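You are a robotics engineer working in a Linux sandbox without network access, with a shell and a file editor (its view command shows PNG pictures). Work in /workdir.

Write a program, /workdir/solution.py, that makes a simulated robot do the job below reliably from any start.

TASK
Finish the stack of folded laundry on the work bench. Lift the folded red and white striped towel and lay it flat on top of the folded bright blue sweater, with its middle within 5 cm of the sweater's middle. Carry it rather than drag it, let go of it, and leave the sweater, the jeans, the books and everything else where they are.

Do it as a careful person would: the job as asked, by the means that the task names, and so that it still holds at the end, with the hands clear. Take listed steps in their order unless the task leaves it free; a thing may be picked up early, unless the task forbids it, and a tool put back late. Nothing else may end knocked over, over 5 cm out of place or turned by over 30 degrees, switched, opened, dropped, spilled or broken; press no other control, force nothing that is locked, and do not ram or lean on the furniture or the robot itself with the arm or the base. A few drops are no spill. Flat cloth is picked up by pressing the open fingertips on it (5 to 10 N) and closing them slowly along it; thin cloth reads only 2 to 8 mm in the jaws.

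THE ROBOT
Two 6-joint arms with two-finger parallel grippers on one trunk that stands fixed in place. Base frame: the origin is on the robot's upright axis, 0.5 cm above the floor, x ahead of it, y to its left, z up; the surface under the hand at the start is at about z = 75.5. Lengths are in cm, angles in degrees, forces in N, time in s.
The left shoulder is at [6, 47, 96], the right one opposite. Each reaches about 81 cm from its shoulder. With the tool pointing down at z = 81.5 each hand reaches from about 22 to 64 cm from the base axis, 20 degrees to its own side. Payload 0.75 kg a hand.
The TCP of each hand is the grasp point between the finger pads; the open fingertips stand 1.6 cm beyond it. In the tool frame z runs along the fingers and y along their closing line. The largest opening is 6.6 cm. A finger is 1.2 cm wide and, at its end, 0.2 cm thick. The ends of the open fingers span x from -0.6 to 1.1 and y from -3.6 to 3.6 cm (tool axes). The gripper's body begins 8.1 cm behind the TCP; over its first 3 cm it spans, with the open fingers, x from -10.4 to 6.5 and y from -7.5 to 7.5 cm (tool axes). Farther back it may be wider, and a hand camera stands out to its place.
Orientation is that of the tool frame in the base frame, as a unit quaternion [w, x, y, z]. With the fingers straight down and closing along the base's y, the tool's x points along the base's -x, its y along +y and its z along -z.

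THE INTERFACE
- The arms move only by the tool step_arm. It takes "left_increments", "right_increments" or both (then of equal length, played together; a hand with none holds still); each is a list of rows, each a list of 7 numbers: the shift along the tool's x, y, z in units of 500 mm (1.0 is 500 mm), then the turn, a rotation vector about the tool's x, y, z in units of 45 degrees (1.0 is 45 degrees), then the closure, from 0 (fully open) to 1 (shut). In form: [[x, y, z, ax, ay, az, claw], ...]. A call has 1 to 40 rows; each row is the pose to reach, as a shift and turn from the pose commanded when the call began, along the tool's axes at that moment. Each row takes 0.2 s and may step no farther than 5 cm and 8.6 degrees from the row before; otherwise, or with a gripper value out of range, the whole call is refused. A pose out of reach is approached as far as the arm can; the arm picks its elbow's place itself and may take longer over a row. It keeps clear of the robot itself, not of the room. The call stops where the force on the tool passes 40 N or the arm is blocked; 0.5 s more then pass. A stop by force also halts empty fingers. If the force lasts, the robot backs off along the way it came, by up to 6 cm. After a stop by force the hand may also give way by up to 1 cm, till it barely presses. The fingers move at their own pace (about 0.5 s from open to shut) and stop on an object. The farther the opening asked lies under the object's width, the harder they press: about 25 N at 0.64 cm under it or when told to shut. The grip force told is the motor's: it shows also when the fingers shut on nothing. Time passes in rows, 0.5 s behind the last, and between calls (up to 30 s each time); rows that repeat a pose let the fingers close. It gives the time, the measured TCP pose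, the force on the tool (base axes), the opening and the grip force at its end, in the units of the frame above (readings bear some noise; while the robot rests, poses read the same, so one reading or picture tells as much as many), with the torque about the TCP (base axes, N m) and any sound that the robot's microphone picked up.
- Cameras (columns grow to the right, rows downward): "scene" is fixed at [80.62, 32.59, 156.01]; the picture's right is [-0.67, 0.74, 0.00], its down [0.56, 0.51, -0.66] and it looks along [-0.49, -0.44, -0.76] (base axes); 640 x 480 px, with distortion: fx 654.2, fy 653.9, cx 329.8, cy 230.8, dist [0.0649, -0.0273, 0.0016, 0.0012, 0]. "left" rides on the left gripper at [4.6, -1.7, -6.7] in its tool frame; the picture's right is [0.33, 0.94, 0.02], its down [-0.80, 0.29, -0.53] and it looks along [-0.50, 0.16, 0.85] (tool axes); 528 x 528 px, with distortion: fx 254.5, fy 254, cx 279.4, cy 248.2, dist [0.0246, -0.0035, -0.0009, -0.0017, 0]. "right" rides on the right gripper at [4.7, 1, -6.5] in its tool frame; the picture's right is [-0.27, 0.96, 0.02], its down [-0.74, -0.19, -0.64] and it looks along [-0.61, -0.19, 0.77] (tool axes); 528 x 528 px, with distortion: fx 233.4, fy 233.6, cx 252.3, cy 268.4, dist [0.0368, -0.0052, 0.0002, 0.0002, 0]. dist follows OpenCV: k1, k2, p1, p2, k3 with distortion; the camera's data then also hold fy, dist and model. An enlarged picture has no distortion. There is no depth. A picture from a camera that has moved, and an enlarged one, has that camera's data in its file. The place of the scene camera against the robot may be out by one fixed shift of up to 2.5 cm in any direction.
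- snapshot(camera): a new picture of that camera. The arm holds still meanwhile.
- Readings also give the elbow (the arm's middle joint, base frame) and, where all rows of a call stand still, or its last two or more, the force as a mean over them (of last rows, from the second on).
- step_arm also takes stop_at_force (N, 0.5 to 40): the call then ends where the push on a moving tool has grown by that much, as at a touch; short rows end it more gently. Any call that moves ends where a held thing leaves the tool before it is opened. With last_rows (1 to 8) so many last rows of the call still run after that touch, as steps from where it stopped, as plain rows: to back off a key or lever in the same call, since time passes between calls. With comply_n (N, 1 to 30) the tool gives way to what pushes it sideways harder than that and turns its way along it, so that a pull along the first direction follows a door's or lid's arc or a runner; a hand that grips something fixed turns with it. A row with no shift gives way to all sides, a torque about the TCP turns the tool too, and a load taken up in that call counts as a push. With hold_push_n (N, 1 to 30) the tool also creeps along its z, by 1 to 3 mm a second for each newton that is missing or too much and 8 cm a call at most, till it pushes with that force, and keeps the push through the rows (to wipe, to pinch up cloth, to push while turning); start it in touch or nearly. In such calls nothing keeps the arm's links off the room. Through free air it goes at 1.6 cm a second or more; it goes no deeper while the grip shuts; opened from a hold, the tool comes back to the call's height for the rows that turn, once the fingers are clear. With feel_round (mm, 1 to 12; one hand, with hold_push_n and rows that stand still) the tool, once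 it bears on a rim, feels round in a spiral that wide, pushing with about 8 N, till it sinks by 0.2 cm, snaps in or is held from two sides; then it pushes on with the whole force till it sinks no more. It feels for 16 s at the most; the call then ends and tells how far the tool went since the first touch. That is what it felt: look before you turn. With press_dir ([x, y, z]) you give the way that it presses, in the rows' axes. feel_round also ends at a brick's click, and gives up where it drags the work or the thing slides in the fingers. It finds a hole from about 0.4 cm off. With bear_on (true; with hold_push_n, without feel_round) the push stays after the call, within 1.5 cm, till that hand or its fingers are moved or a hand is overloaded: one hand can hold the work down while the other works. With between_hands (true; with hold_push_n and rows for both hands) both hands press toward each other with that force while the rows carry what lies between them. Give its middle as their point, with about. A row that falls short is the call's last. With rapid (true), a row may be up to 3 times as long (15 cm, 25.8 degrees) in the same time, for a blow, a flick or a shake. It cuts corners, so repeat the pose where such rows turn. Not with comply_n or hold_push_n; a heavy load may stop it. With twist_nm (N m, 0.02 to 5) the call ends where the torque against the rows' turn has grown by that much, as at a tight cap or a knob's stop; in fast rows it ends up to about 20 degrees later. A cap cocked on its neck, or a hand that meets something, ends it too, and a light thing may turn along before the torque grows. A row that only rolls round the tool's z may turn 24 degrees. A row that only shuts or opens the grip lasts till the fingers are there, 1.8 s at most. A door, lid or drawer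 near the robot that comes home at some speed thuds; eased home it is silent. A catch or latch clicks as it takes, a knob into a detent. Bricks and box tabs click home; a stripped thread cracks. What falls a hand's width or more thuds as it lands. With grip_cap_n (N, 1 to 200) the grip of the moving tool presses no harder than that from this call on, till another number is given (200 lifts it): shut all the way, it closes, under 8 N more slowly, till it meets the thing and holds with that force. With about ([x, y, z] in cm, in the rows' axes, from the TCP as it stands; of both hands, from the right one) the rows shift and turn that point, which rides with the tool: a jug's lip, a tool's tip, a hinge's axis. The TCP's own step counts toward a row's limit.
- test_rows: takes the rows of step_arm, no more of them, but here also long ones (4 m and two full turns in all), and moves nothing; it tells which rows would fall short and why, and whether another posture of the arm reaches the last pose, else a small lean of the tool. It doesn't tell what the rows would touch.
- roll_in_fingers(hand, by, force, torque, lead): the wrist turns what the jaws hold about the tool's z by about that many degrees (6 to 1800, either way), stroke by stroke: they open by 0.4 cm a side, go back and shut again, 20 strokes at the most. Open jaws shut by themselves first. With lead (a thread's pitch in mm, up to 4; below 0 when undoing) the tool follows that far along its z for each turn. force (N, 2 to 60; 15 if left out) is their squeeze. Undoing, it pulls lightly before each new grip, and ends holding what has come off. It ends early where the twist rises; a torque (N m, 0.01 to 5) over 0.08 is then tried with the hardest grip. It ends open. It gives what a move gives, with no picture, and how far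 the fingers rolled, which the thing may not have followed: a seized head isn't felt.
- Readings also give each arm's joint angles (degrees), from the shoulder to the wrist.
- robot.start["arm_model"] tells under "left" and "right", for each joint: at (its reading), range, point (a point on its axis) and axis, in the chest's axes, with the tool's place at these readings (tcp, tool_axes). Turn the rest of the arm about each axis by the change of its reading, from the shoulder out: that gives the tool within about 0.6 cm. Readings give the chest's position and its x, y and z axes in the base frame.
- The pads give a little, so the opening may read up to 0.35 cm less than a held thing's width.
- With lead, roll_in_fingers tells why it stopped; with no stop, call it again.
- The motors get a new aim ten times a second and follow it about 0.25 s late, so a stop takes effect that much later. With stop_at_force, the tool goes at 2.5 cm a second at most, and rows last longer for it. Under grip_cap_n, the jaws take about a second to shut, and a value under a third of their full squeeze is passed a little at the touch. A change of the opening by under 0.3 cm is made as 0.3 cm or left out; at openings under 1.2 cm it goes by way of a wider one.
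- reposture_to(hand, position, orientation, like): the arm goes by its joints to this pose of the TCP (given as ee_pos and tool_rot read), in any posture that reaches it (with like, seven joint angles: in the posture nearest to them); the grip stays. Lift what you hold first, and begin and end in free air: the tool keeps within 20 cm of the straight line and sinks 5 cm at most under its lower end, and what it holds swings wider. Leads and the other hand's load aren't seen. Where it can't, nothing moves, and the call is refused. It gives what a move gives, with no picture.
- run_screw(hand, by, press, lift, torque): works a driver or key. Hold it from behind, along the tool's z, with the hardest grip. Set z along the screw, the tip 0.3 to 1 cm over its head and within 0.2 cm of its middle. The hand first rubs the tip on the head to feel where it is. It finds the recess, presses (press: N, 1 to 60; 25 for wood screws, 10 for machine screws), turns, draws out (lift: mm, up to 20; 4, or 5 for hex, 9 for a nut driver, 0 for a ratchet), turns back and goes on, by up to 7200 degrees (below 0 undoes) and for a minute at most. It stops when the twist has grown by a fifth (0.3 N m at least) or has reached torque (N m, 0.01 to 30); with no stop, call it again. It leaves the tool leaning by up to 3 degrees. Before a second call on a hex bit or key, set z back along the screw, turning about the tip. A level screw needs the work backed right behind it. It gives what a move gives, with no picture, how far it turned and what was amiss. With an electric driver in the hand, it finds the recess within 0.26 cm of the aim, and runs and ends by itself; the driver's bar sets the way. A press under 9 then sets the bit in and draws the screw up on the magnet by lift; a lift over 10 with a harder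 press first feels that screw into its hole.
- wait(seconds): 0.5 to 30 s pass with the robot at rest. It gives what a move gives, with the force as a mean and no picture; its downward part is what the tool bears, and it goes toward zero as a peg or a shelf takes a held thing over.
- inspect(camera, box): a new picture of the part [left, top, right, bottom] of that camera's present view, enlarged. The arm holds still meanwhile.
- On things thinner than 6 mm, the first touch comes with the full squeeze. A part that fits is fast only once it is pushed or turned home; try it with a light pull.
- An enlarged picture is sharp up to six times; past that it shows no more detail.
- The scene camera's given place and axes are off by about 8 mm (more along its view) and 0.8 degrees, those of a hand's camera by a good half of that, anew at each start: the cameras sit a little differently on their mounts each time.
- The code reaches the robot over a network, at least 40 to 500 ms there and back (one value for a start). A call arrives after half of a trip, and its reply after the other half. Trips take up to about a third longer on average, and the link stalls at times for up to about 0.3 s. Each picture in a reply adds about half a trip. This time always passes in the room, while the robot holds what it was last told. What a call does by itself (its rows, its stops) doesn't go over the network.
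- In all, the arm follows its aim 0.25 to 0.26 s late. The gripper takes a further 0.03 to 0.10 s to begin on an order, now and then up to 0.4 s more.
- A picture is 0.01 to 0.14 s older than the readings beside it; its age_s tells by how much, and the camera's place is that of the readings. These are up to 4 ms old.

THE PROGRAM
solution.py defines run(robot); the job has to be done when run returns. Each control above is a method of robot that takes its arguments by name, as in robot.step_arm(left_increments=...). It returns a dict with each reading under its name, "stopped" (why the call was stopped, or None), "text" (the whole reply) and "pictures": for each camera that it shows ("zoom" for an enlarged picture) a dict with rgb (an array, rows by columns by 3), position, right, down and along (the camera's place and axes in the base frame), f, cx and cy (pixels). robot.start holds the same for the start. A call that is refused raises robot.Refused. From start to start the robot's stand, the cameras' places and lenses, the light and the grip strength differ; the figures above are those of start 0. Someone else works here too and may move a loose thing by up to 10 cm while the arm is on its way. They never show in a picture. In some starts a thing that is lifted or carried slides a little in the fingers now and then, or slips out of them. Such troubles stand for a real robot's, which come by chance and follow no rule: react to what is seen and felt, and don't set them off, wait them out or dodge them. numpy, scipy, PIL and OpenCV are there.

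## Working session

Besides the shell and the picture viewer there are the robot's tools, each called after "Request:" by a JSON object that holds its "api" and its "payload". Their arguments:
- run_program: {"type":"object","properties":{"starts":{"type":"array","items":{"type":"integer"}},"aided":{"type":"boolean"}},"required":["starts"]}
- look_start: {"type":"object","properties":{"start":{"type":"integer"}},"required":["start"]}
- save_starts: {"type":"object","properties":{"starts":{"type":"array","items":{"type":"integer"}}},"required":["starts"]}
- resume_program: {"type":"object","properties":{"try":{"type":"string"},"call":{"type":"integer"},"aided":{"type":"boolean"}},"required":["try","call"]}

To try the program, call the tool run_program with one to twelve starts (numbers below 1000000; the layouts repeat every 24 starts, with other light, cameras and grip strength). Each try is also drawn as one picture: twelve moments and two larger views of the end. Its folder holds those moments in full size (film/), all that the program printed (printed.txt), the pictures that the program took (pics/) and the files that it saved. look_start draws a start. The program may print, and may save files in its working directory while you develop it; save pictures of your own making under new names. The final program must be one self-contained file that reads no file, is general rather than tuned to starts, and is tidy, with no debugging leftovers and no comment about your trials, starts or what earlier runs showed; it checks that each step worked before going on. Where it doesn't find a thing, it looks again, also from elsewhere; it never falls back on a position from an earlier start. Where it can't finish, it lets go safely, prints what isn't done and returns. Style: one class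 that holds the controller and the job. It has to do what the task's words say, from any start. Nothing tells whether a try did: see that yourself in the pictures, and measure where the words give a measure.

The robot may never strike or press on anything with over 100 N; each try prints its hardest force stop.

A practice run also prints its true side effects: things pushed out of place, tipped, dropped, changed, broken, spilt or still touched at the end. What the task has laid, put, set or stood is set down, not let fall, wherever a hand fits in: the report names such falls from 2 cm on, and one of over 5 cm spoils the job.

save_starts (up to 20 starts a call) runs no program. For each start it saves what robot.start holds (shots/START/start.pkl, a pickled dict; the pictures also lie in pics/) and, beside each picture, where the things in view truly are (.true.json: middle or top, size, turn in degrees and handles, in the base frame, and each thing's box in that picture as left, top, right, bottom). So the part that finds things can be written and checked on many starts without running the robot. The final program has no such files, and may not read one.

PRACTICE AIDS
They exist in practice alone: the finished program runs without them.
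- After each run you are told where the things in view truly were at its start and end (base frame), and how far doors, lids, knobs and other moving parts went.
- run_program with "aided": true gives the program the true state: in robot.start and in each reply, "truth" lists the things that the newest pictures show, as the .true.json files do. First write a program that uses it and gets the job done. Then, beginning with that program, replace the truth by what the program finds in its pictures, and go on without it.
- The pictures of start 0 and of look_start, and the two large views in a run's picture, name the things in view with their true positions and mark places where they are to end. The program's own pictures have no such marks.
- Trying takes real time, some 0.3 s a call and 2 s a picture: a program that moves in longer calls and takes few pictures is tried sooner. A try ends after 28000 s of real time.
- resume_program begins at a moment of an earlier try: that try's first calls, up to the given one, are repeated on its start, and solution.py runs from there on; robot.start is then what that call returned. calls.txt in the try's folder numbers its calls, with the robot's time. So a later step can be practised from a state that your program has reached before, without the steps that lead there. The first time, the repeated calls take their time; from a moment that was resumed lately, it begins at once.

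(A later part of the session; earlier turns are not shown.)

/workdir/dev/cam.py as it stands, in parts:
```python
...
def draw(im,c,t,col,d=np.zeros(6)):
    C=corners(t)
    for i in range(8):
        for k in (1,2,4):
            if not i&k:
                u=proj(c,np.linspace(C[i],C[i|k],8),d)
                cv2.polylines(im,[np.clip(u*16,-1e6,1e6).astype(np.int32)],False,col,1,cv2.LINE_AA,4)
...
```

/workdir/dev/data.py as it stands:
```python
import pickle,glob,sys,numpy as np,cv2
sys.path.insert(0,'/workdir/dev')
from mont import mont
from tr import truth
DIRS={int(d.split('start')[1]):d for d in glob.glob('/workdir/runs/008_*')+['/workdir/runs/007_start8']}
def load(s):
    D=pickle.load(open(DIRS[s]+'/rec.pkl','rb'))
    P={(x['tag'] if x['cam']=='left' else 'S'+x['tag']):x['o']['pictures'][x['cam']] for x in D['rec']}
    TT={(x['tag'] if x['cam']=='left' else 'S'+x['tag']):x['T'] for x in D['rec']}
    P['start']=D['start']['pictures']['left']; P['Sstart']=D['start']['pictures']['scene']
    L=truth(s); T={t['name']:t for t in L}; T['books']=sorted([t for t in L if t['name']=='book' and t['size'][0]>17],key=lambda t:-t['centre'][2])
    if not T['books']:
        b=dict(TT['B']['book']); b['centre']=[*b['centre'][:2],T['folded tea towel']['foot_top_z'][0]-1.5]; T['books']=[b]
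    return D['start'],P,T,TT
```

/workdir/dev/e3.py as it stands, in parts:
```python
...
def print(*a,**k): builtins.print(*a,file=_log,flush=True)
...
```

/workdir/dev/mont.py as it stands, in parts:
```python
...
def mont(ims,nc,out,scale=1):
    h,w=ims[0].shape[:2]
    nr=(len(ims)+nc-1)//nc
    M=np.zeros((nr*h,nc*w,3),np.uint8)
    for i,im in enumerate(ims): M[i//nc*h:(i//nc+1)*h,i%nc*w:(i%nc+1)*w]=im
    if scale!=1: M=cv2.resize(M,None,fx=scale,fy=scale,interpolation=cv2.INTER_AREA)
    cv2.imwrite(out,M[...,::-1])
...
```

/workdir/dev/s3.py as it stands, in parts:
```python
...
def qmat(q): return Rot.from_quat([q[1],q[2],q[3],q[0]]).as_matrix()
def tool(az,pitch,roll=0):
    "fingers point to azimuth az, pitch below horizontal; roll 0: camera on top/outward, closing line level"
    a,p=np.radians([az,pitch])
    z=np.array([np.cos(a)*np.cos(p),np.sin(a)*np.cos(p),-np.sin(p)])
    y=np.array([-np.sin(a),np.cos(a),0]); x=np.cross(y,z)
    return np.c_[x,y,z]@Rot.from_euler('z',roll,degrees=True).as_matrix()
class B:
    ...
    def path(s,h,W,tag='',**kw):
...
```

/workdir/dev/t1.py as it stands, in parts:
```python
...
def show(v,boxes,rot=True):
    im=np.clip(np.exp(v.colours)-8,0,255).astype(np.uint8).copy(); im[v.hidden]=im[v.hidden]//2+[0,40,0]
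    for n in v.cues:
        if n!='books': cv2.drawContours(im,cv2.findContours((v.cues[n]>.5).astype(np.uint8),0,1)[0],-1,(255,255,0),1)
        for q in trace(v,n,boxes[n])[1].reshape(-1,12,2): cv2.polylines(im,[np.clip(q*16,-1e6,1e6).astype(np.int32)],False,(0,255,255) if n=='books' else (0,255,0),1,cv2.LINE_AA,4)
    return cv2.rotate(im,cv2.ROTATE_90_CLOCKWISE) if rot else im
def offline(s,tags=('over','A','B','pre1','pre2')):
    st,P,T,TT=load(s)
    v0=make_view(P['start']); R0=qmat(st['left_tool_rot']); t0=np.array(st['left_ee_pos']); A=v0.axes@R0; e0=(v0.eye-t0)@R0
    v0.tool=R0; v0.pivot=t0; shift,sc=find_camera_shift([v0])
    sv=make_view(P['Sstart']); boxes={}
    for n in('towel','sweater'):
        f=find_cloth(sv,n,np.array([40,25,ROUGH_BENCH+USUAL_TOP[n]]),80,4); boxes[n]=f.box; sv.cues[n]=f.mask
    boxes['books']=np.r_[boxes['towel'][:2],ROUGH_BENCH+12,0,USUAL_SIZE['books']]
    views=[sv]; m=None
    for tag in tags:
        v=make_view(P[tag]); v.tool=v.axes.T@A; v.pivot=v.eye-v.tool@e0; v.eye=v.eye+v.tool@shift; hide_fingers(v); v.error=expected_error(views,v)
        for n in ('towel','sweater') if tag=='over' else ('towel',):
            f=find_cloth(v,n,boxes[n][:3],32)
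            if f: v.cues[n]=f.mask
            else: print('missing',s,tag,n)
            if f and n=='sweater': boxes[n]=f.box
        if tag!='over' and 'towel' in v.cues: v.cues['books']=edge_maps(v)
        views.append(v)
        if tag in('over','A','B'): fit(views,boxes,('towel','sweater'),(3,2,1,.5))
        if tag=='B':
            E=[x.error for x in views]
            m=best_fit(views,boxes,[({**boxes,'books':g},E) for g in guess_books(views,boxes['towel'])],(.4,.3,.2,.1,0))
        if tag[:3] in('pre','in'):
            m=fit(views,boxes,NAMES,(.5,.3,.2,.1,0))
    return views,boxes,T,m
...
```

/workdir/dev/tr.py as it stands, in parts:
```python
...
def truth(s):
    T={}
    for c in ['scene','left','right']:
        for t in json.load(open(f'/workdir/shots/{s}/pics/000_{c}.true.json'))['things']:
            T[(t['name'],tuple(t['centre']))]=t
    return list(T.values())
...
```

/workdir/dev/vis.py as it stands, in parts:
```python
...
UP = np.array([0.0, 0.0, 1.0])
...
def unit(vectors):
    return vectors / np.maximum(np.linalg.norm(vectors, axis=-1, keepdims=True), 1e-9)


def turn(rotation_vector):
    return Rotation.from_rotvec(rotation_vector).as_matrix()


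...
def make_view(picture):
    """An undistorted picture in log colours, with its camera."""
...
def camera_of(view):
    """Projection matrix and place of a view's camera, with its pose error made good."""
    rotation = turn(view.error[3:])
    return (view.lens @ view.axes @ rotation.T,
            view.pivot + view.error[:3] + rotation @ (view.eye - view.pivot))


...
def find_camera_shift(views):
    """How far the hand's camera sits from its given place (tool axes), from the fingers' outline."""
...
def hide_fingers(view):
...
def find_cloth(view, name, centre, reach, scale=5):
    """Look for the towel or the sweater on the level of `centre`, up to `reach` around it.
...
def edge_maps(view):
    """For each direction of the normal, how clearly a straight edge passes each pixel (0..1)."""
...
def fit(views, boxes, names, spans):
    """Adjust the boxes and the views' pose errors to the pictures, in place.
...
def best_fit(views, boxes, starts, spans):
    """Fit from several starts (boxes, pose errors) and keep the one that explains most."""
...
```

View /workdir/dev/v.png

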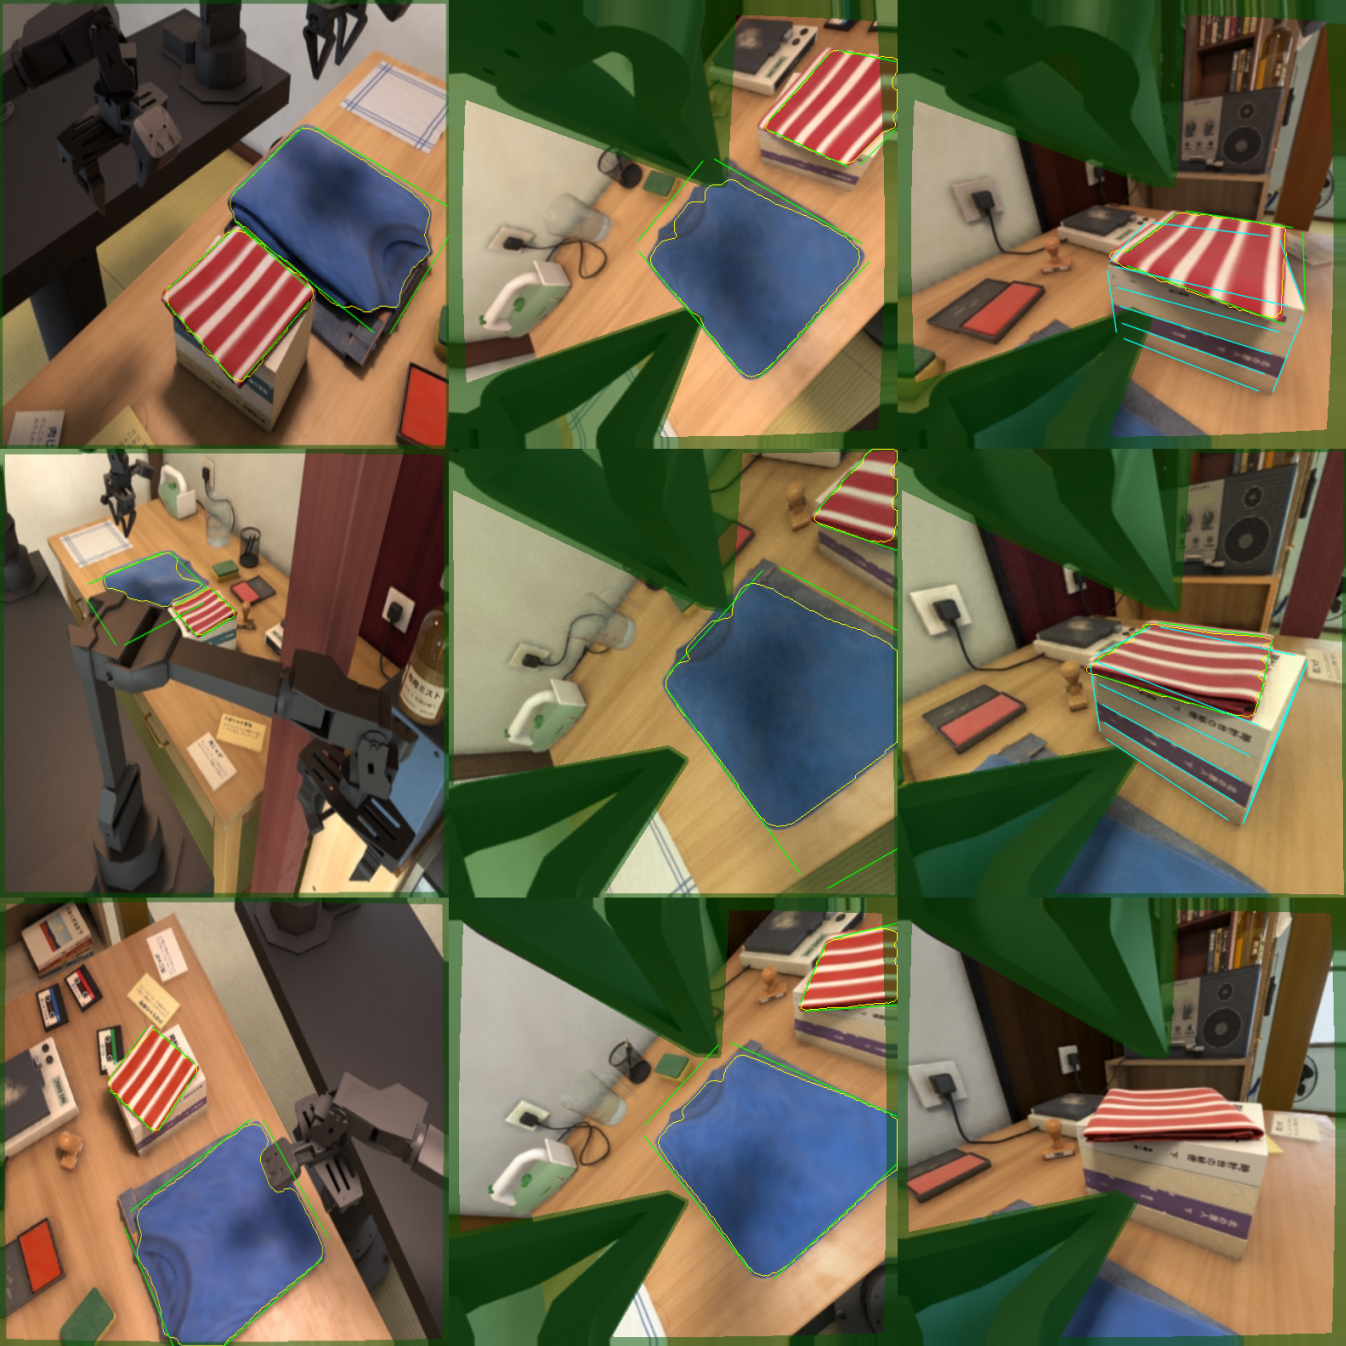

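```bash
cd /workdir; python - <<'E'
import sys; sys.path.insert(0,'dev')
from t1 import *
for s in range(40):
    L=truth(s); T={t['name']:t for t in L}; st=pickle.load(open(f'shots/{s}/start.pkl','rb')); c=st['pictures']['left']
    S=T['folded sweater']; W=T['folded tea towel']
    print(s,S['size'],S['yaw'],round(S['foot_top_z'][1]-W['foot_top_z'][0],1),W['size'],{tuple(t['size']) for t in L if t['name']=='book'},c.get('model'),c['f'],c['dist'][:2],c['rgb'].shape[:2],st['pictures']['scene']['f'],np.round(st['right_ee_pos']))
E
```

```text
0 [29.1, 36.1, 5.7] -92.0 -3.0 [16.0, 16.6, 1.7] {(18.2, 12.8, 3.0)} radial 254.5 [ 0.02 -0.  ] (528, 528) 654.2 [ 36. -21. 104.]
1 [29.1, 36.1, 5.7] -88.0 -3.0 [15.5, 16.1, 1.7] {(18.2, 12.8, 3.0)} radial 289.6 [-0.01  0.  ] (528, 528) 654.2 [ 27. -76.  99.]
2 [29.1, 36.1, 5.7] -89.0 -3.0 [15.3, 15.8, 1.6] {(18.2, 12.8, 3.0)} radial 271.9 [ 0.01 -0.01] (528, 528) 538.6 [ 28. -76. 106.]
3 [29.1, 36.1, 5.7] -89.0 -3.0 [16.4, 17.0, 1.5] {(18.2, 12.8, 3.0)} radial 278.4 [-0.  0.] (528, 528) 630.2 [ 33. -12. 101.]
4 [29.1, 36.1, 5.7] -90.0 -3.0 [15.3, 15.9, 1.6] {(18.2, 12.8, 3.0)} radial 225.5 [ 0.05 -0.02] (528, 528) 621.0 [ 32. -16. 104.]
5 [29.1, 36.1, 5.7] -86.0 -3.0 [16.5, 17.1, 1.6] {(18.2, 12.8, 3.0)} radial 246.5 [ 0.05 -0.02] (528, 528) 674.0 [ 35.  -7. 101.]
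6 [29.1, 36.1, 5.7] -85.0 -3.0 [17.1, 17.7, 1.7] {(18.2, 12.8, 3.0)} radial 241.7 [ 0.05 -0.  ] (528, 528) 674.0 [ 35.   0. 100.]
7 [29.1, 36.1, 5.7] -84.0 -3.0 [14.9, 15.5, 1.6] {(18.2, 12.8, 3.0)} radial 251.6 [ 0.04 -0.01] (528, 528) 647.7 [ 28. -75. 108.]
8 [29.1, 36.1, 5.7] -84.0 -3.0 [15.9, 16.5, 1.7] {(18.2, 12.8, 3.0)} radial 257.7 [ 0.03 -0.01] (528, 528) 654.2 [ 23. -67. 108.]
9 [29.1, 36.1, 5.7] -87.0 -3.0 [15.1, 15.7, 1.7] {(18.2, 12.8, 3.0)} radial 250.8 [-0.  0.] (528, 528) 587.5 [ 33. -13. 102.]
10 [29.1, 36.1, 5.7] -83.0 -3.0 [17.0, 17.6, 1.6] {(18.2, 12.8, 3.0)} radial 260.4 [ 0.04 -0.02] (528, 528) 647.7 [ 30. -74. 107.]
11 [29.1, 36.1, 5.7] -96.0 -3.0 [16.9, 17.5, 1.6] {(18.2, 12.8, 3.0)} radial 275.4 [-0.01 -0.  ] (528, 528) 647.7 [ 32. -15. 106.]
12 [29.1, 36.1, 5.7] -40.0 -3.0 [15.2, 15.7, 1.6] set() radial 260.5 [-0.  0.] (528, 528) 438.0 [ 40. -47. 104.]
13 [29.1, 36.1, 5.7] -92.0 -3.0 [14.8, 15.3, 1.5] {(18.2, 12.8, 3.0)} radial 314.0 [ 0.02 -0.04] (528, 528) 543.7 [ 33. -13. 105.]
14 [29.1, 36.1, 5.7] -84.0 -3.0 [15.1, 15.7, 1.7] {(18.2, 12.8, 3.0)} radial 236.6 [-0.  0.] (528, 528) 495.4 [ 28. -62. 102.]
15 [29.1, 36.1, 5.7] -84.0 -3.0 [17.1, 17.8, 1.8] {(18.2, 12.8, 3.0)} radial 292.1 [-0.01 -0.01] (528, 528) 647.7 [ 28. -63. 106.]
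16 [29.1, 36.1, 5.7] -96.0 -3.0 [15.7, 16.3, 1.7] {(18.2, 12.8, 3.0)} radial 284.5 [ 0. -0.] (528, 528) 641.3 [ 28.  -8. 108.]
17 [29.1, 36.1, 5.7] -89.0 -3.0 [16.9, 17.5, 1.6] {(18.2, 12.8, 3.0)} radial 250.0 [-0.01  0.  ] (528, 528) 653.8 [34. -8. 99.]
18 [29.1, 36.1, 5.7] -88.0 -3.0 [16.8, 17.5, 1.7] {(18.2, 12.8, 3.0)} radial 266.0 [ 0.03 -0.02] (528, 528) 674.0 [ 26. -77.  99.]
19 [29.1, 36.1, 5.7] -90.0 -3.0 [15.4, 16.0, 1.5] {(18.2, 12.8, 3.0)} radial 245.6 [-0.    0.01] (528, 528) 667.4 [ 33. -13. 100.]
20 [29.1, 36.1, 5.7] -96.0 -3.0 [15.4, 16.0, 1.7] {(18.2, 12.8, 3.0)} radial 253.9 [0.05 0.01] (528, 528) 610.3 [ 28.  -7. 108.]
21 [29.1, 36.1, 5.7] -89.0 -3.0 [16.4, 17.1, 1.7] set() radial 248.3 [-0.01  0.01] (528, 528) 553.4 [ 27. -77. 107.]
22 [29.1, 36.1, 5.7] -88.0 -3.0 [15.8, 16.4, 1.6] {(18.2, 12.8, 3.0)} radial 261.2 [ 0.03 -0.01] (528, 528) 654.2 [ 27. -77. 102.]
23 [29.1, 36.1, 5.7] -91.0 -3.0 [15.1, 15.7, 1.7] {(18.2, 12.8, 3.0)} radial 242.9 [-0.02  0.02] (528, 528) 647.7 [ 26. -77. 108.]
24 [29.1, 36.1, 5.7] -92.0 -3.0 [16.0, 16.6, 1.7] {(18.2, 12.8, 3.0)} radial 281.6 [ 0.03 -0.01] (528, 528) 660.8 [ 31. -17. 111.]
25 [29.1, 36.1, 5.7] -88.0 -3.0 [15.5, 16.1, 1.7] {(18.2, 12.8, 3.0)} radial 234.3 [0.01 0.  ] (528, 528) 635.0 [ 33. -13. 106.]
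26 [29.1, 36.1, 5.7] -89.0 -3.0 [15.3, 15.8, 1.6] {(18.2, 12.8, 3.0)} radial 266.6 [-0.  0.] (528, 528) 633.9 [ 33. -13.  99.]
27 [29.1, 36.1, 5.7] -89.0 -3.0 [16.4, 17.0, 1.5] {(18.2, 12.8, 3.0)} radial 280.3 [ 0.06 -0.04] (528, 528) 635.0 [ 33. -13. 101.]
28 [29.1, 36.1, 5.7] -90.0 -3.0 [15.3, 15.9, 1.6] {(2.2, 9.8, 15.0), (2.3, 10.1, 14.1), (18.2, 12.8, 3.0), (1.8, 10.4, 14.8)} radial 236.4 [-0.01  0.  ] (528, 528) 644.1 [ 31. -86. 106.]
29 [29.1, 36.1, 5.7] -86.0 -3.0 [16.5, 17.1, 1.6] set() radial 267.7 [ 0.   -0.01] (528, 528) 555.9 [ 31. -73. 103.]
30 [29.1, 36.1, 5.7] -85.0 -3.0 [17.1, 17.7, 1.7] set() radial 236.3 [ 0.04 -0.01] (528, 528) 501.6 [ 40. -58. 110.]
31 [29.1, 36.1, 5.7] -84.0 -3.0 [14.9, 15.5, 1.6] {(18.2, 12.8, 3.0)} radial 274.2 [0.03 0.02] (528, 528) 660.8 [ 34. -24. 105.]
32 [29.1, 36.1, 5.7] -84.0 -3.0 [15.9, 16.5, 1.7] {(18.2, 12.8, 3.0)} radial 270.4 [ 0.04 -0.02] (528, 528) 510.4 [ 23. -67. 104.]
33 [29.1, 36.1, 5.7] -87.0 -3.0 [15.1, 15.7, 1.7] {(18.2, 12.8, 3.0)} radial 287.8 [ 0.02 -0.01] (528, 528) 607.4 [ 26. -77. 105.]
34 [29.1, 36.1, 5.7] -83.0 -3.0 [17.0, 17.6, 1.6] {(18.2, 12.8, 3.0)} radial 242.3 [ 0.03 -0.01] (528, 528) 645.0 [35. -6. 99.]
35 [29.1, 36.1, 5.7] -96.0 -3.0 [16.9, 17.5, 1.6] {(18.2, 12.8, 3.0)} radial 225.7 [ 0.06 -0.01] (528, 528) 647.7 [ 30. -18. 112.]
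36 [29.1, 36.1, 5.7] -40.0 -3.0 [15.2, 15.7, 1.6] set() radial 280.3 [-0.02 -0.01] (528, 528) 641.3 [ 40. -47. 104.]
37 [29.1, 36.1, 5.7] -92.0 -3.0 [14.8, 15.3, 1.5] {(18.2, 12.8, 3.0)} radial 280.7 [ 0.05 -0.03] (528, 528) 641.3 [ 32. -15. 106.]
38 [29.1, 36.1, 5.7] -84.0 -3.0 [15.1, 15.7, 1.7] set() radial 234.9 [ 0.01 -0.01] (528, 528) 409.3 [ 44. -74.  99.]
39 [29.1, 36.1, 5.7] -84.0 -3.0 [17.1, 17.8, 1.8] {(18.2, 12.8, 3.0)} radial 252.2 [ 0.04 -0.02] (528, 528) 552.1 [ 28. -63. 107.]
```

```bash
cd /workdir; cat > dev/t2.py <<'E'
import sys; sys.path.insert(0,'dev')
from t1 import *
ims=[]
for s in range(24):
    L=truth(s); T={t['name']:t for t in L}; st=pickle.load(open(f'shots/{s}/start.pkl','rb'))
    v=make_view(st['pictures']['scene']); M,eye=camera_of(v)
    t=T[sys.argv[1]]; r=float(sys.argv[2]); sc=125/r; c=np.array(t['centre'])+[0,0,t['size'][2]*.25]; R=turn(np.radians(t['yaw'])*UP)
    W=M@np.column_stack([R[:,0]/sc,R[:,1]/sc,c-R@[r,r,0]-eye])
    im=cv2.warpPerspective(np.clip(np.exp(v.colours)-8,0,255).astype(np.uint8),W,(250,250),flags=cv2.INTER_LINEAR|cv2.WARP_INVERSE_MAP)
    h=np.array(t['size'][:2])/2*sc; cv2.rectangle(im,tuple((125-h).astype(int)),tuple((125+h).astype(int)),(0,255,0)); cv2.putText(im,str(s),(3,18),0,.6,(255,255,0),2); ims.append(im)
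mont(ims,6,sys.argv[3])
E
python dev/t2.py 'folded sweater' 24 dev/v.png;python dev/t2.py 'folded tea towel' 12 dev/v2.png
```

```text
(no output)
```

View /workdir/dev/v.png

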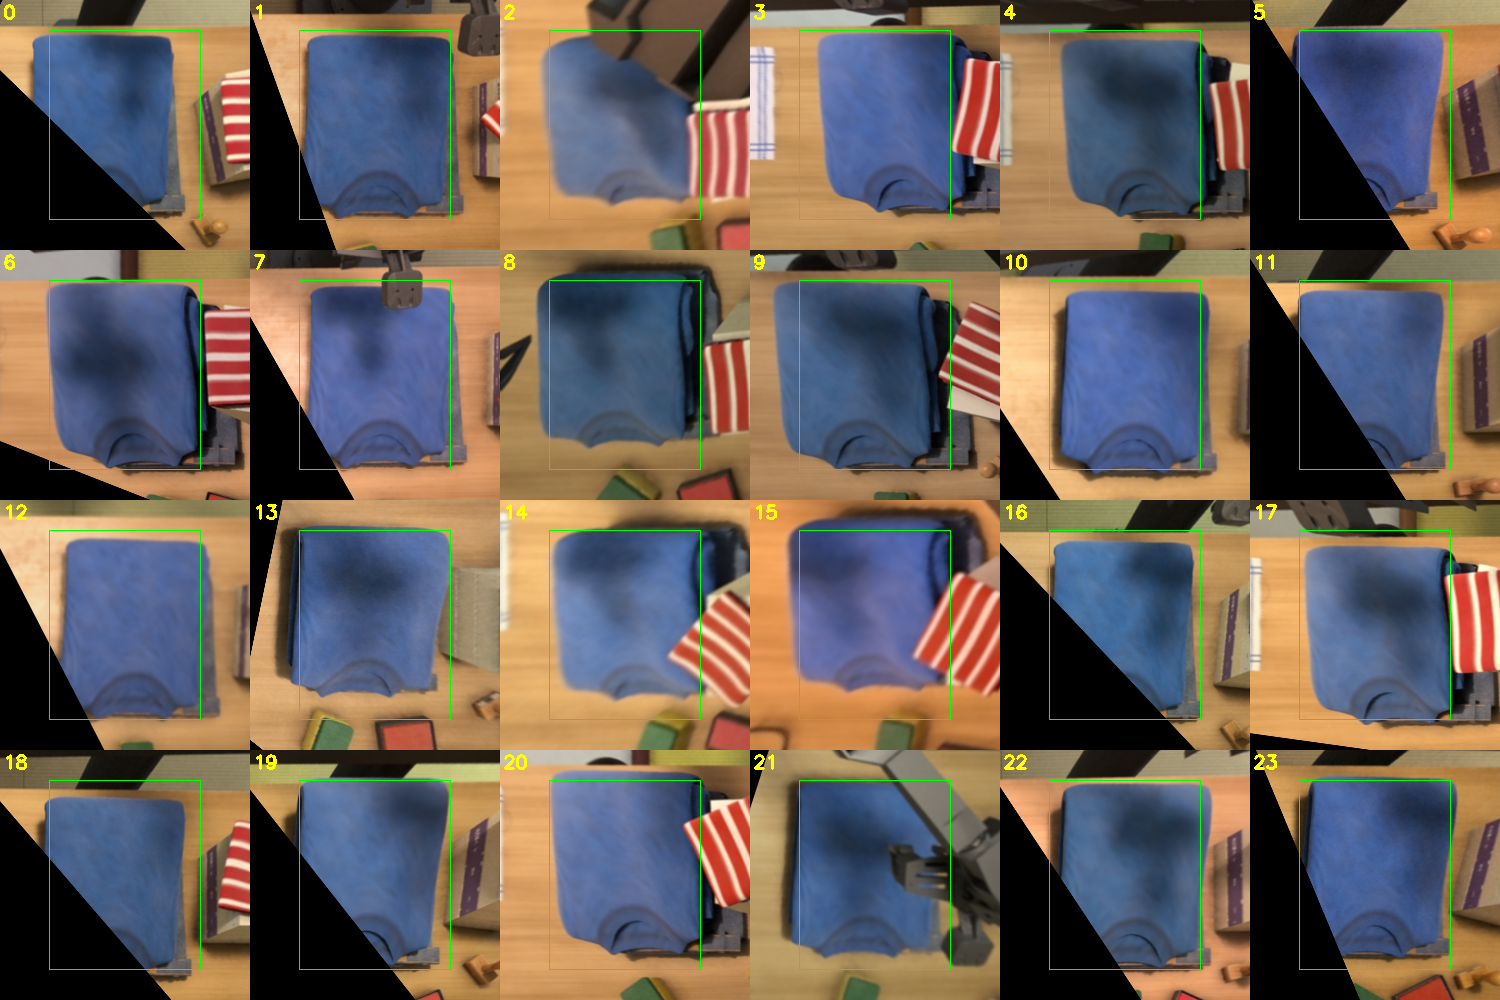

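View /workdir/dev/v2.png

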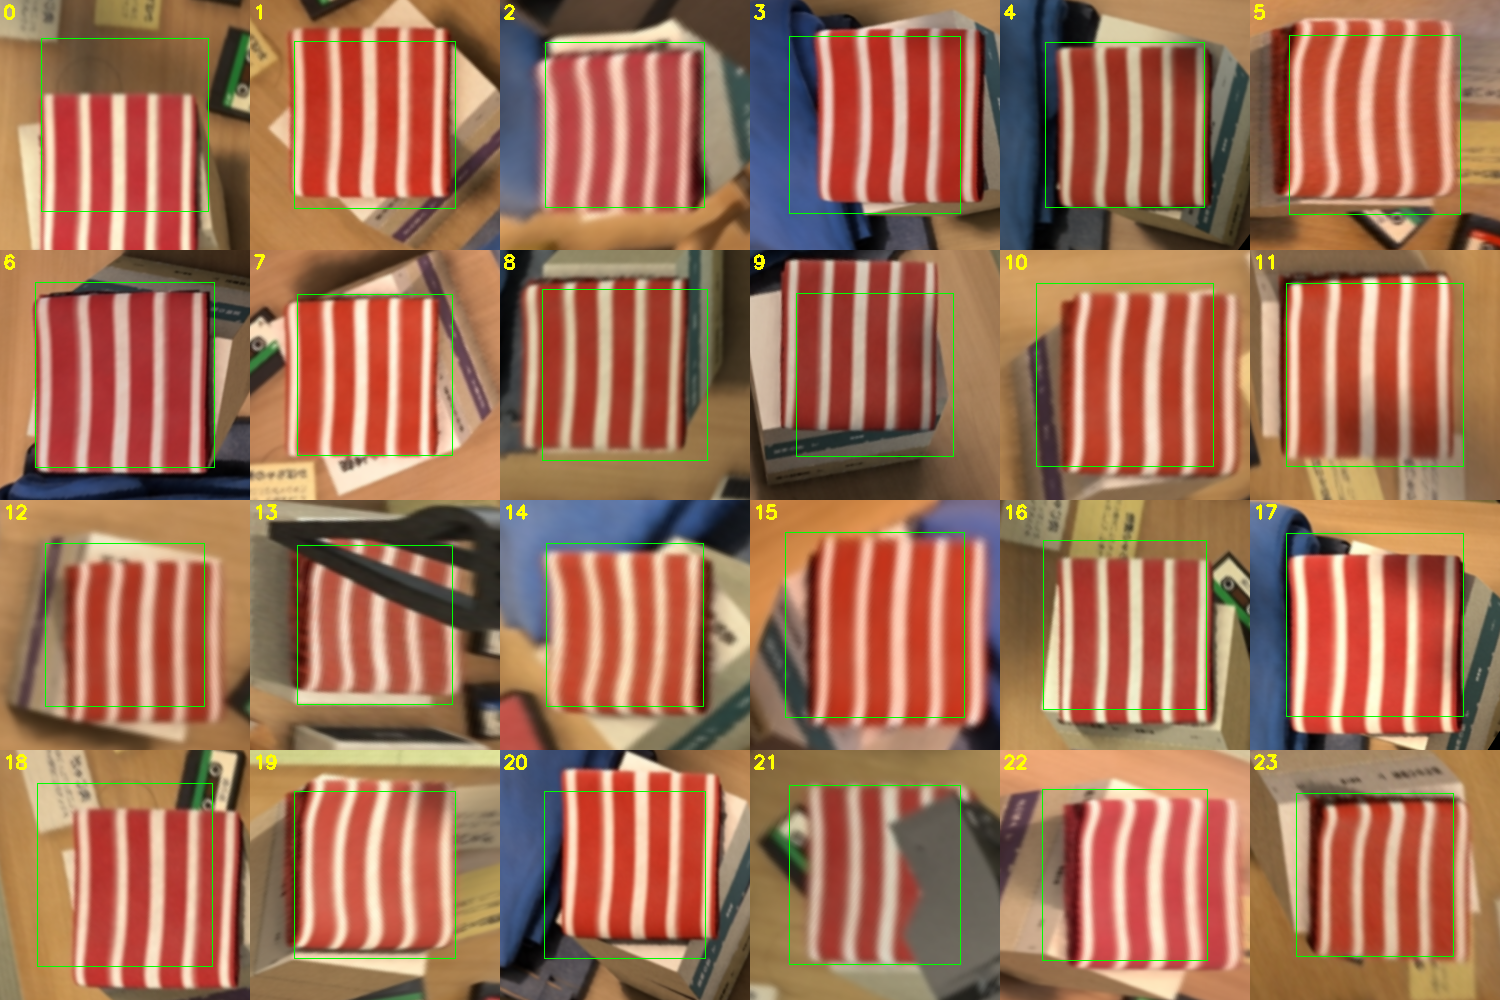

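```bash
cd /workdir; python - <<'E'
import sys; sys.path.insert(0,'dev')
from t1 import *
import cam
st,P,T,TT=load(6)
ims=[]
for k in ('start','over','A','B','pre1','pre2'):
    print({a:b for a,b in P[k].items() if a in('f','fy','cx','cy','dist','age_s','position')})
    im=P[k]['rgb'].copy()
    for t in T['books']+[T['folded tea towel'],T['folded sweater']][:2 if k in('start','over') else 1]: cam.draw(im,P[k],t,(0,255,0))
    ims.append(cv2.rotate(im,0))
mont(ims,3,'dev/v.png',.9)
views,boxes,T,m=offline(6); print(boxes)
E
```

```text
{'position': array([ 36.65,  38.88, 109.15]), 'f': 241.7, 'cx': 268.4, 'cy': 256.9, 'fy': 241.3, 'dist': array([ 0.05, -0.  , -0.  , -0.  ,  0.  ]), 'age_s': 0.045}
{'position': array([ 35.74,  35.87, 120.98]), 'f': 241.7, 'cx': 268.4, 'cy': 256.9, 'fy': 241.3, 'dist': array([ 0.05, -0.  , -0.  , -0.  ,  0.  ]), 'age_s': 0.028}
{'position': array([ 32.96,  13.94, 111.4 ]), 'f': 241.7, 'cx': 268.4, 'cy': 256.9, 'fy': 241.3, 'dist': array([ 0.05, -0.  , -0.  , -0.  ,  0.  ]), 'age_s': 0.046}
{'position': array([ 43.01,  29.59, 100.19]), 'f': 241.7, 'cx': 268.4, 'cy': 256.9, 'fy': 241.3, 'dist': array([ 0.05, -0.  , -0.  , -0.  ,  0.  ]), 'age_s': 0.047}
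{'position': array([32.48, 24.02, 99.62]), 'f': 241.7, 'cx': 268.4, 'cy': 256.9, 'fy': 241.3, 'dist': array([ 0.05, -0.  , -0.  , -0.  ,  0.  ]), 'age_s': 0.045}
{'position': array([34.92, 19.77, 94.95]), 'f': 241.7, 'cx': 268.4, 'cy': 256.9, 'fy': 241.3, 'dist': array([ 0.05, -0.  , -0.  , -0.  ,  0.  ]), 'age_s': 0.044}
{'towel': array([48.84,  8.21, 88.49,  1.58, 16.42, 16.03,  0.81]), 'sweater': array([47.7 , 37.58, 83.19,  0.06, 34.77, 27.35,  2.99]), 'books': array([50.68,  9.12, 87.33,  0.2 , 18.18, 12.78, 12.06])}
```

View /workdir/dev/v.png

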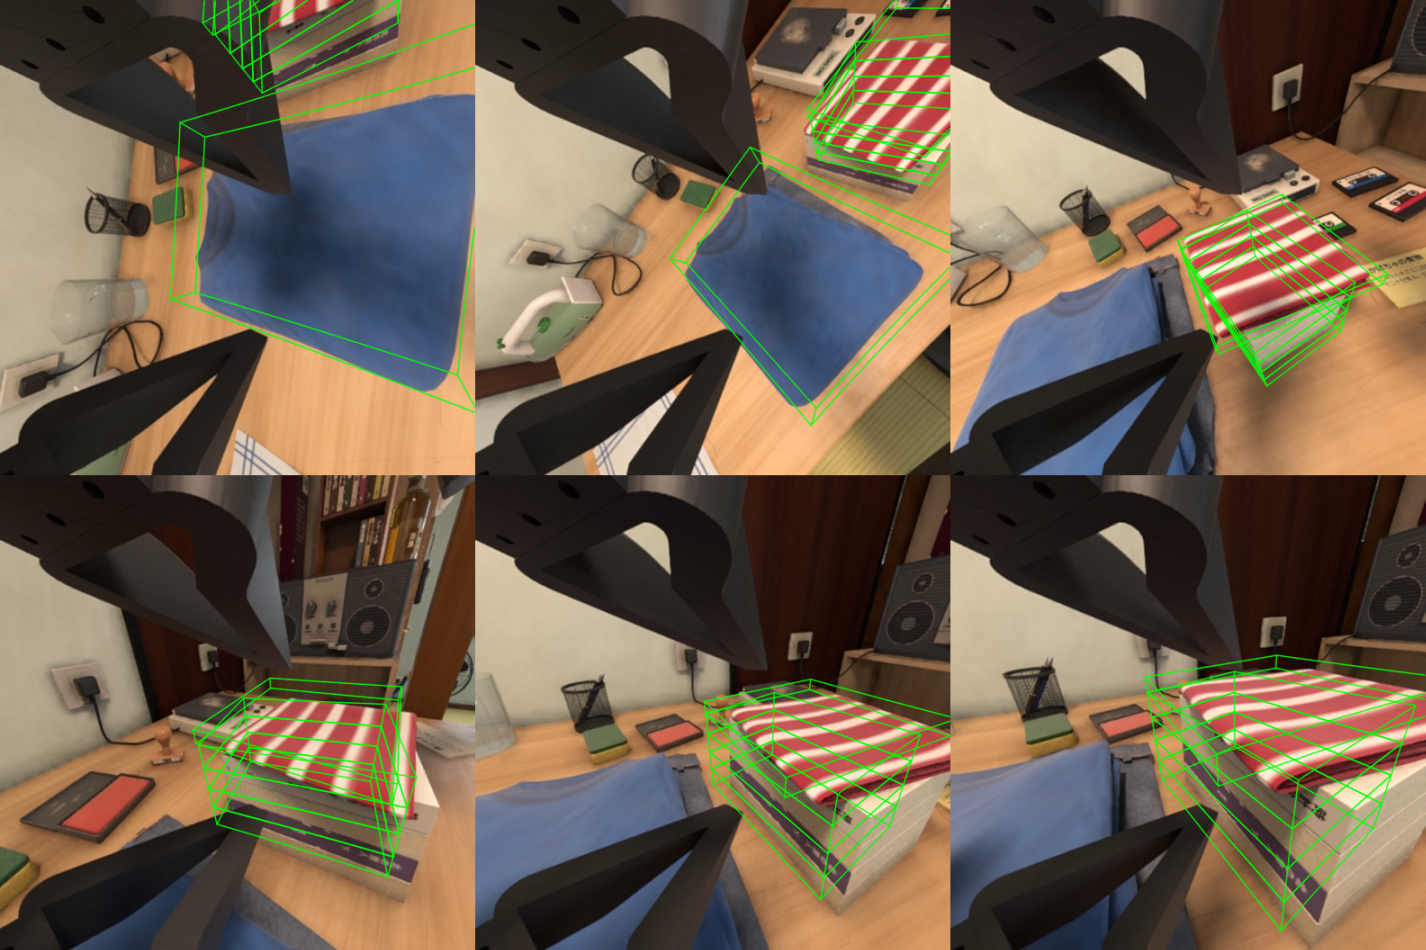

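```bash
cd /workdir; cat > dev/t3.py <<'E'
import sys; sys.path.insert(0,'dev')
from t1 import *
import vis
def loose(views,boxes,anchors):
    st=np.diag(1/np.repeat([3,.1],3)**2)
    return block_diag(np.eye(21)*1e9,st),np.r_[np.zeros(21),-st@views[0].error]
vis.prior=loose
rng=np.random.default_rng(0); out=[]; ims=[]
for s in sorted(DIRS):
    st,P,T,TT=load(s)
    v0=make_view(P['start']); R0=qmat(st['left_tool_rot']); t0=np.array(st['left_ee_pos']); A=v0.axes@R0; e0=(v0.eye-t0)@R0
    v0.tool=R0; v0.pivot=t0; shift,sc=find_camera_shift([v0])
    B=T['books'][0]; W=T['folded tea towel']; S=T['folded sweater']; z=W['foot_top_z'][0]
    boxes=dict(books=np.r_[B['centre'][:2],z,np.radians(B['yaw']),18.2,12.8,12],towel=np.r_[W['centre'][:2],z+1.2,np.radians(W['yaw']),np.array(W['size'][:2])-.8,.8],sweater=np.r_[S['centre'][:2],z-4,np.radians(S['yaw']+90),34,27,3])
    for tag in ('A','B','pre1','pre2'):
        v=make_view(P[tag]); v.tool=v.axes.T@A; v.pivot=v.eye-v.tool@e0; v.eye=v.eye+v.tool@shift; hide_fingers(v)
        f=find_cloth(v,'towel',boxes['towel'][:3],32)
        if not f: continue
        v.cues['towel']=f.mask; v.cues['books']=edge_maps(v)
        fit([v],boxes,['towel'],(3,2,1)); e=v.error.copy(); ss=[]
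        for i in range(40):
            r=rng.normal(0,.04,3); d=boxes['towel'][:3]-v.pivot
            ss.append((dict(boxes),[e+np.r_[-np.cross(r,d)+rng.normal(0,.4,3)+unit(boxes['towel'][:3]-v.eye)*rng.normal(0,1),r]]))
        m=best_fit([v],boxes,ss,(.8,.5,.3,.2,.1,0))
        print(s,tag,v.error[:3],np.degrees(v.error[3:]),'tool',v.error[:3]@v.tool,np.degrees(v.error[3:])@v.tool,[int(x) for x in m.values()])
        out.append((s,tag,v.pivot,v.tool,v.error))
        if s in (6,8,11,3): ims.append(show(v,boxes)[130:480,150:])
pickle.dump(out,open('dev/errs.pkl','wb')); mont(ims,4,'dev/v.png',.9)
E
time python dev/t3.py
```

```text
0 A [0.36 0.15 0.09] [2.41 0.71 0.07] tool [-0.37 -0.15  0.02] [-2.29 -0.78  0.68] [35, 59]
0 B [ 0.44 -0.25  0.05] [ 1.62  2.06 -3.4 ] tool [-0.46 -0.13  0.18] [-1.43  4.01 -0.54] [30, 128]
0 pre1 [-0.56 -0.35  0.29] [-0.07  0.4  -2.01] tool [ 0.63 -0.33  0.07] [-0.08  2.01  0.41] [32, 106]
0 pre2 [-0.55 -0.36  0.36] [ 0.18  0.11 -2.08] tool [ 0.63 -0.4   0.06] [-0.21  1.95  0.71] [32, 87]
1 A [-0.   -0.91 -0.1 ] [ 4.13 -2.67 -1.39] tool [ 0.58 -0.41  0.57] [-1.47 -2.29  4.33] [34, 85]
1 B [-1.13 -0.69 -1.07] [ 4.4  -0.56 -4.09] tool [1.07 0.63 1.17] [-4.42  3.65  1.89] [33, 73]
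1 pre1 [-1.5  -1.27 -0.7 ] [ 3.61 -0.94 -4.42] tool [1.76 0.35 1.06] [-3.34  3.31  3.38] [35, 109]
1 pre2 [-1.6  -1.26 -0.71] [ 3.35 -1.13 -4.54] tool [1.88 0.35 1.01] [-2.93  3.48  3.52] [28, 101]
2 A [ 0.14 -0.16 -0.32] [ 3.16 -1.74 -1.26] tool [-0.    0.08  0.37] [-1.24 -1.46  3.3 ] [34, 62]
2 B [-0.19 -0.84 -0.35] [ 4.55 -0.05 -3.79] tool [ 0.13 -0.04  0.92] [-4.51  3.58  1.37] [19, 123]
2 pre1 [-1.11  0.28  0.25] [ 3.11  0.21 -3.31] tool [ 1.11 -0.13 -0.34] [-3.11  3.16  1.01] [29, 49]
2 pre2 [-1.82  1.27  0.33] [-0.81 -0.06 -2.83] tool [ 1.82  0.18 -1.3 ] [0.8  2.61 1.13] [26, 41]
3 A [-0.21 -0.24  0.26] [ 1.2  -0.74 -0.45] tool [ 0.32 -0.22 -0.15] [-0.41 -0.62  1.28] [30, 62]
3 B [0.2  0.12 0.54] [-0.77 -1.   -0.58] tool [-0.2  -0.44 -0.35] [0.71 0.09 1.19] [30, 67]
3 pre1 [-0.03  1.03  0.75] [-2.23 -0.51 -0.9 ] tool [-0.06 -0.33 -1.23] [2.27 0.72 0.62] [24, 42]
3 pre2 [0.28 0.52 0.67] [-1.71  0.22 -1.13] tool [-0.32 -0.45 -0.71] [1.68 1.19 0.08] [22, 37]
4 A [-0.43  0.83 -0.68] [-0.5  -1.71 -0.72] tool [-0.26  1.11 -0.17] [ 1.54 -0.12  1.15] [37, 68]
4 B [0.03 0.17 0.9 ] [-1.21 -0.94 -0.87] tool [-0.03 -0.75 -0.53] [1.18 0.37 1.26] [33, 64]
4 pre1 [-0.43 -0.88  0.47] [-0.   -4.05  1.58] tool [ 0.65 -0.71  0.5 ] [ 1.07 -2.97  2.99] [29, 92]
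4 pre2 [ 0.54 -0.1   0.91] [-1.32 -0.96 -0.81] tool [-0.5  -0.94 -0.12] [1.53 0.53 0.84] [33, 65]
5 A [ 0.31  0.31 -0.07] [-0.45  0.21 -0.72] tool [-0.44  0.05  0.05] [0.18 0.83 0.18] [32, 64]
5 B [ 0.9  -0.56  0.7 ] [ 2.25  0.48 -2.17] tool [-0.92 -0.85  0.2 ] [-2.21  2.21  0.46] [30, 113]
5 pre1 [-0.12 -0.39  0.46] [ 1.34 -0.41 -0.05] tool [ 0.23 -0.56  0.14] [-1.19 -0.27  0.7 ] [28, 78]
5 pre2 [0.07 0.31 0.71] [-0.22  0.56 -1.49] tool [-0.14 -0.54 -0.53] [0.06 1.61 0.02] [28, 59]
6 A [0.24 0.21 0.23] [-2.34  3.36  2.14] tool [-0.32 -0.18 -0.15] [-0.71  1.44 -4.33] [28, 59]
6 B [0.97 0.92 1.37] [-3.08  0.66  3.33] tool [-0.97 -0.84 -1.42] [ 3.08 -2.72 -2.01] [30, 61]
6 pre1 [0.98 1.25 0.9 ] [-2.05  1.6   4.47] tool [-1.52 -0.66 -0.77] [ 0.77 -3.17 -4.02] [28, 104]
6 pre2 [1.15 1.52 0.73] [-1.68  1.49  4.73] tool [-1.82 -0.45 -0.81] [ 0.49 -3.54 -3.83] [28, 94]
7 A [-0.47 -0.79  0.17] [ 3.27 -2.37 -0.99] tool [ 0.85 -0.33  0.17] [-1.11 -1.44  3.74] [32, 102]
7 B [-2.76 -1.69 -1.64] [-1.71 -1.7   5.07] tool [2.84 1.   2.02] [ 1.76 -5.33 -0.18] [31, 80]
7 pre1 [-1.6  -1.38 -0.26] [ 2.09 -2.28 -3.95] tool [2.03 0.11 0.63] [-0.99  2.93  3.95] [31, 104]
7 pre2 [-1.13 -0.67 -0.16] [-0.86 -1.77 -4.99] tool [1.31 0.13 0.17] [1.51 4.51 2.48] [36, 81]
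8 A [-0.81 -0.79  0.89] [-1.85  0.74 -0.37] tool [ 1.13 -0.71 -0.55] [ 0.87  1.44 -1.13] [37, 66]
8 B [0.74 0.72 0.5 ] [-1.46  0.64  3.07] tool [-0.7  -0.13 -0.89] [ 1.48 -2.56 -1.8 ] [31, 74]
8 pre1 [0.82 0.91 0.03] [0.29 1.2  3.32] tool [-1.03  0.22 -0.63] [-0.53 -2.63 -2.32] [23, 73]
8 pre2 [0.68 1.06 0.51] [1.09 1.63 2.8 ] tool [-0.93 -0.16 -0.98] [-1.47 -2.11 -2.25] [24, 50]
9 A [ 0.51  0.24 -0.45] [0.63 1.97 2.7 ] tool [-0.54  0.22  0.42] [-1.77 -1.17 -2.66] [18, 99]
9 B [ 0.16 -0.08  0.47] [-0.29  3.17  0.27] tool [-0.18 -0.45 -0.13] [ 0.56  1.06 -2.96] [34, 67]
9 pre1 [ 0.1  -0.07  0.44] [-1.11  2.65  0.31] tool [-0.1  -0.44 -0.09] [ 0.89  0.71 -2.66] [32, 69]
9 pre2 [ 0.19 -0.1   0.43] [-1.17  2.87  0.09] tool [-0.18 -0.44 -0.05] [ 0.93  1.03 -2.77] [25, 61]
11 A [-0.25 -0.65  0.72] [ 1.05 -1.59  0.73] tool [ 0.59 -0.79 -0.21] [ 0.04 -1.85  0.86] [16, 43]
11 B [-0.81  0.1  -0.88] [2.86 0.6  0.44] tool [0.81 0.76 0.46] [-2.63  0.12 -1.34] [33, 66]
11 pre1 [-1.38 -0.89 -0.82] [ 2.83  0.38 -0.56] tool [1.49 0.53 0.92] [-2.86  0.41  0.3 ] [26, 102]
11 pre2 [-1.34 -1.15 -0.96] [ 3.63  0.51 -0.3 ] tool [1.52 0.56 1.19] [-3.67  0.21  0.22] [15, 89]
12 A [ 0.38 -0.71  0.3 ] [ 5.91  2.07 -4.64] tool [ 0.72 -0.47  0.04] [-2.08 -1.11  7.43] [32, 82]
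12 B [-0.16 -0.71 -0.26] [ 3.98 -1.51 -4.51] tool [0.62 0.08 0.46] [-1.77  2.4   5.44] [31, 70]
12 pre1 [-0.23 -0.94 -0.05] [ 4.68 -1.54 -4.48] tool [0.95 0.   0.21] [-0.76  2.28  6.21] [36, 104]
12 pre2 [-0.04 -1.19 -0.05] [ 4.85 -1.43 -4.53] tool [ 1.09 -0.11  0.47] [-0.85  2.32  6.33] [28, 109]
23 A [-0.05 -2.54  2.37] [5.64 1.58 0.44] tool [ 1.64 -3.04 -0.3 ] [-5.36 -1.96  1.36] [31, 109]
23 B [-0.35 -0.09  0.02] [ 1.06  0.99 -1.28] tool [ 0.34 -0.08  0.11] [-0.94  1.63 -0.45] [29, 79]
23 pre1 [-0.33 -0.21  0.07] [ 0.59  1.13 -1.39] tool [ 0.37 -0.12  0.12] [-0.79  1.67 -0.41] [34, 82]
23 pre2 [-0.56 -0.22  0.06] [ 0.29  0.97 -1.08] tool [ 0.59 -0.1   0.09] [-0.46  1.34 -0.43] [28, 58]
real	1m9.181s
user	1m6.299s
sys	0m2.469s
```

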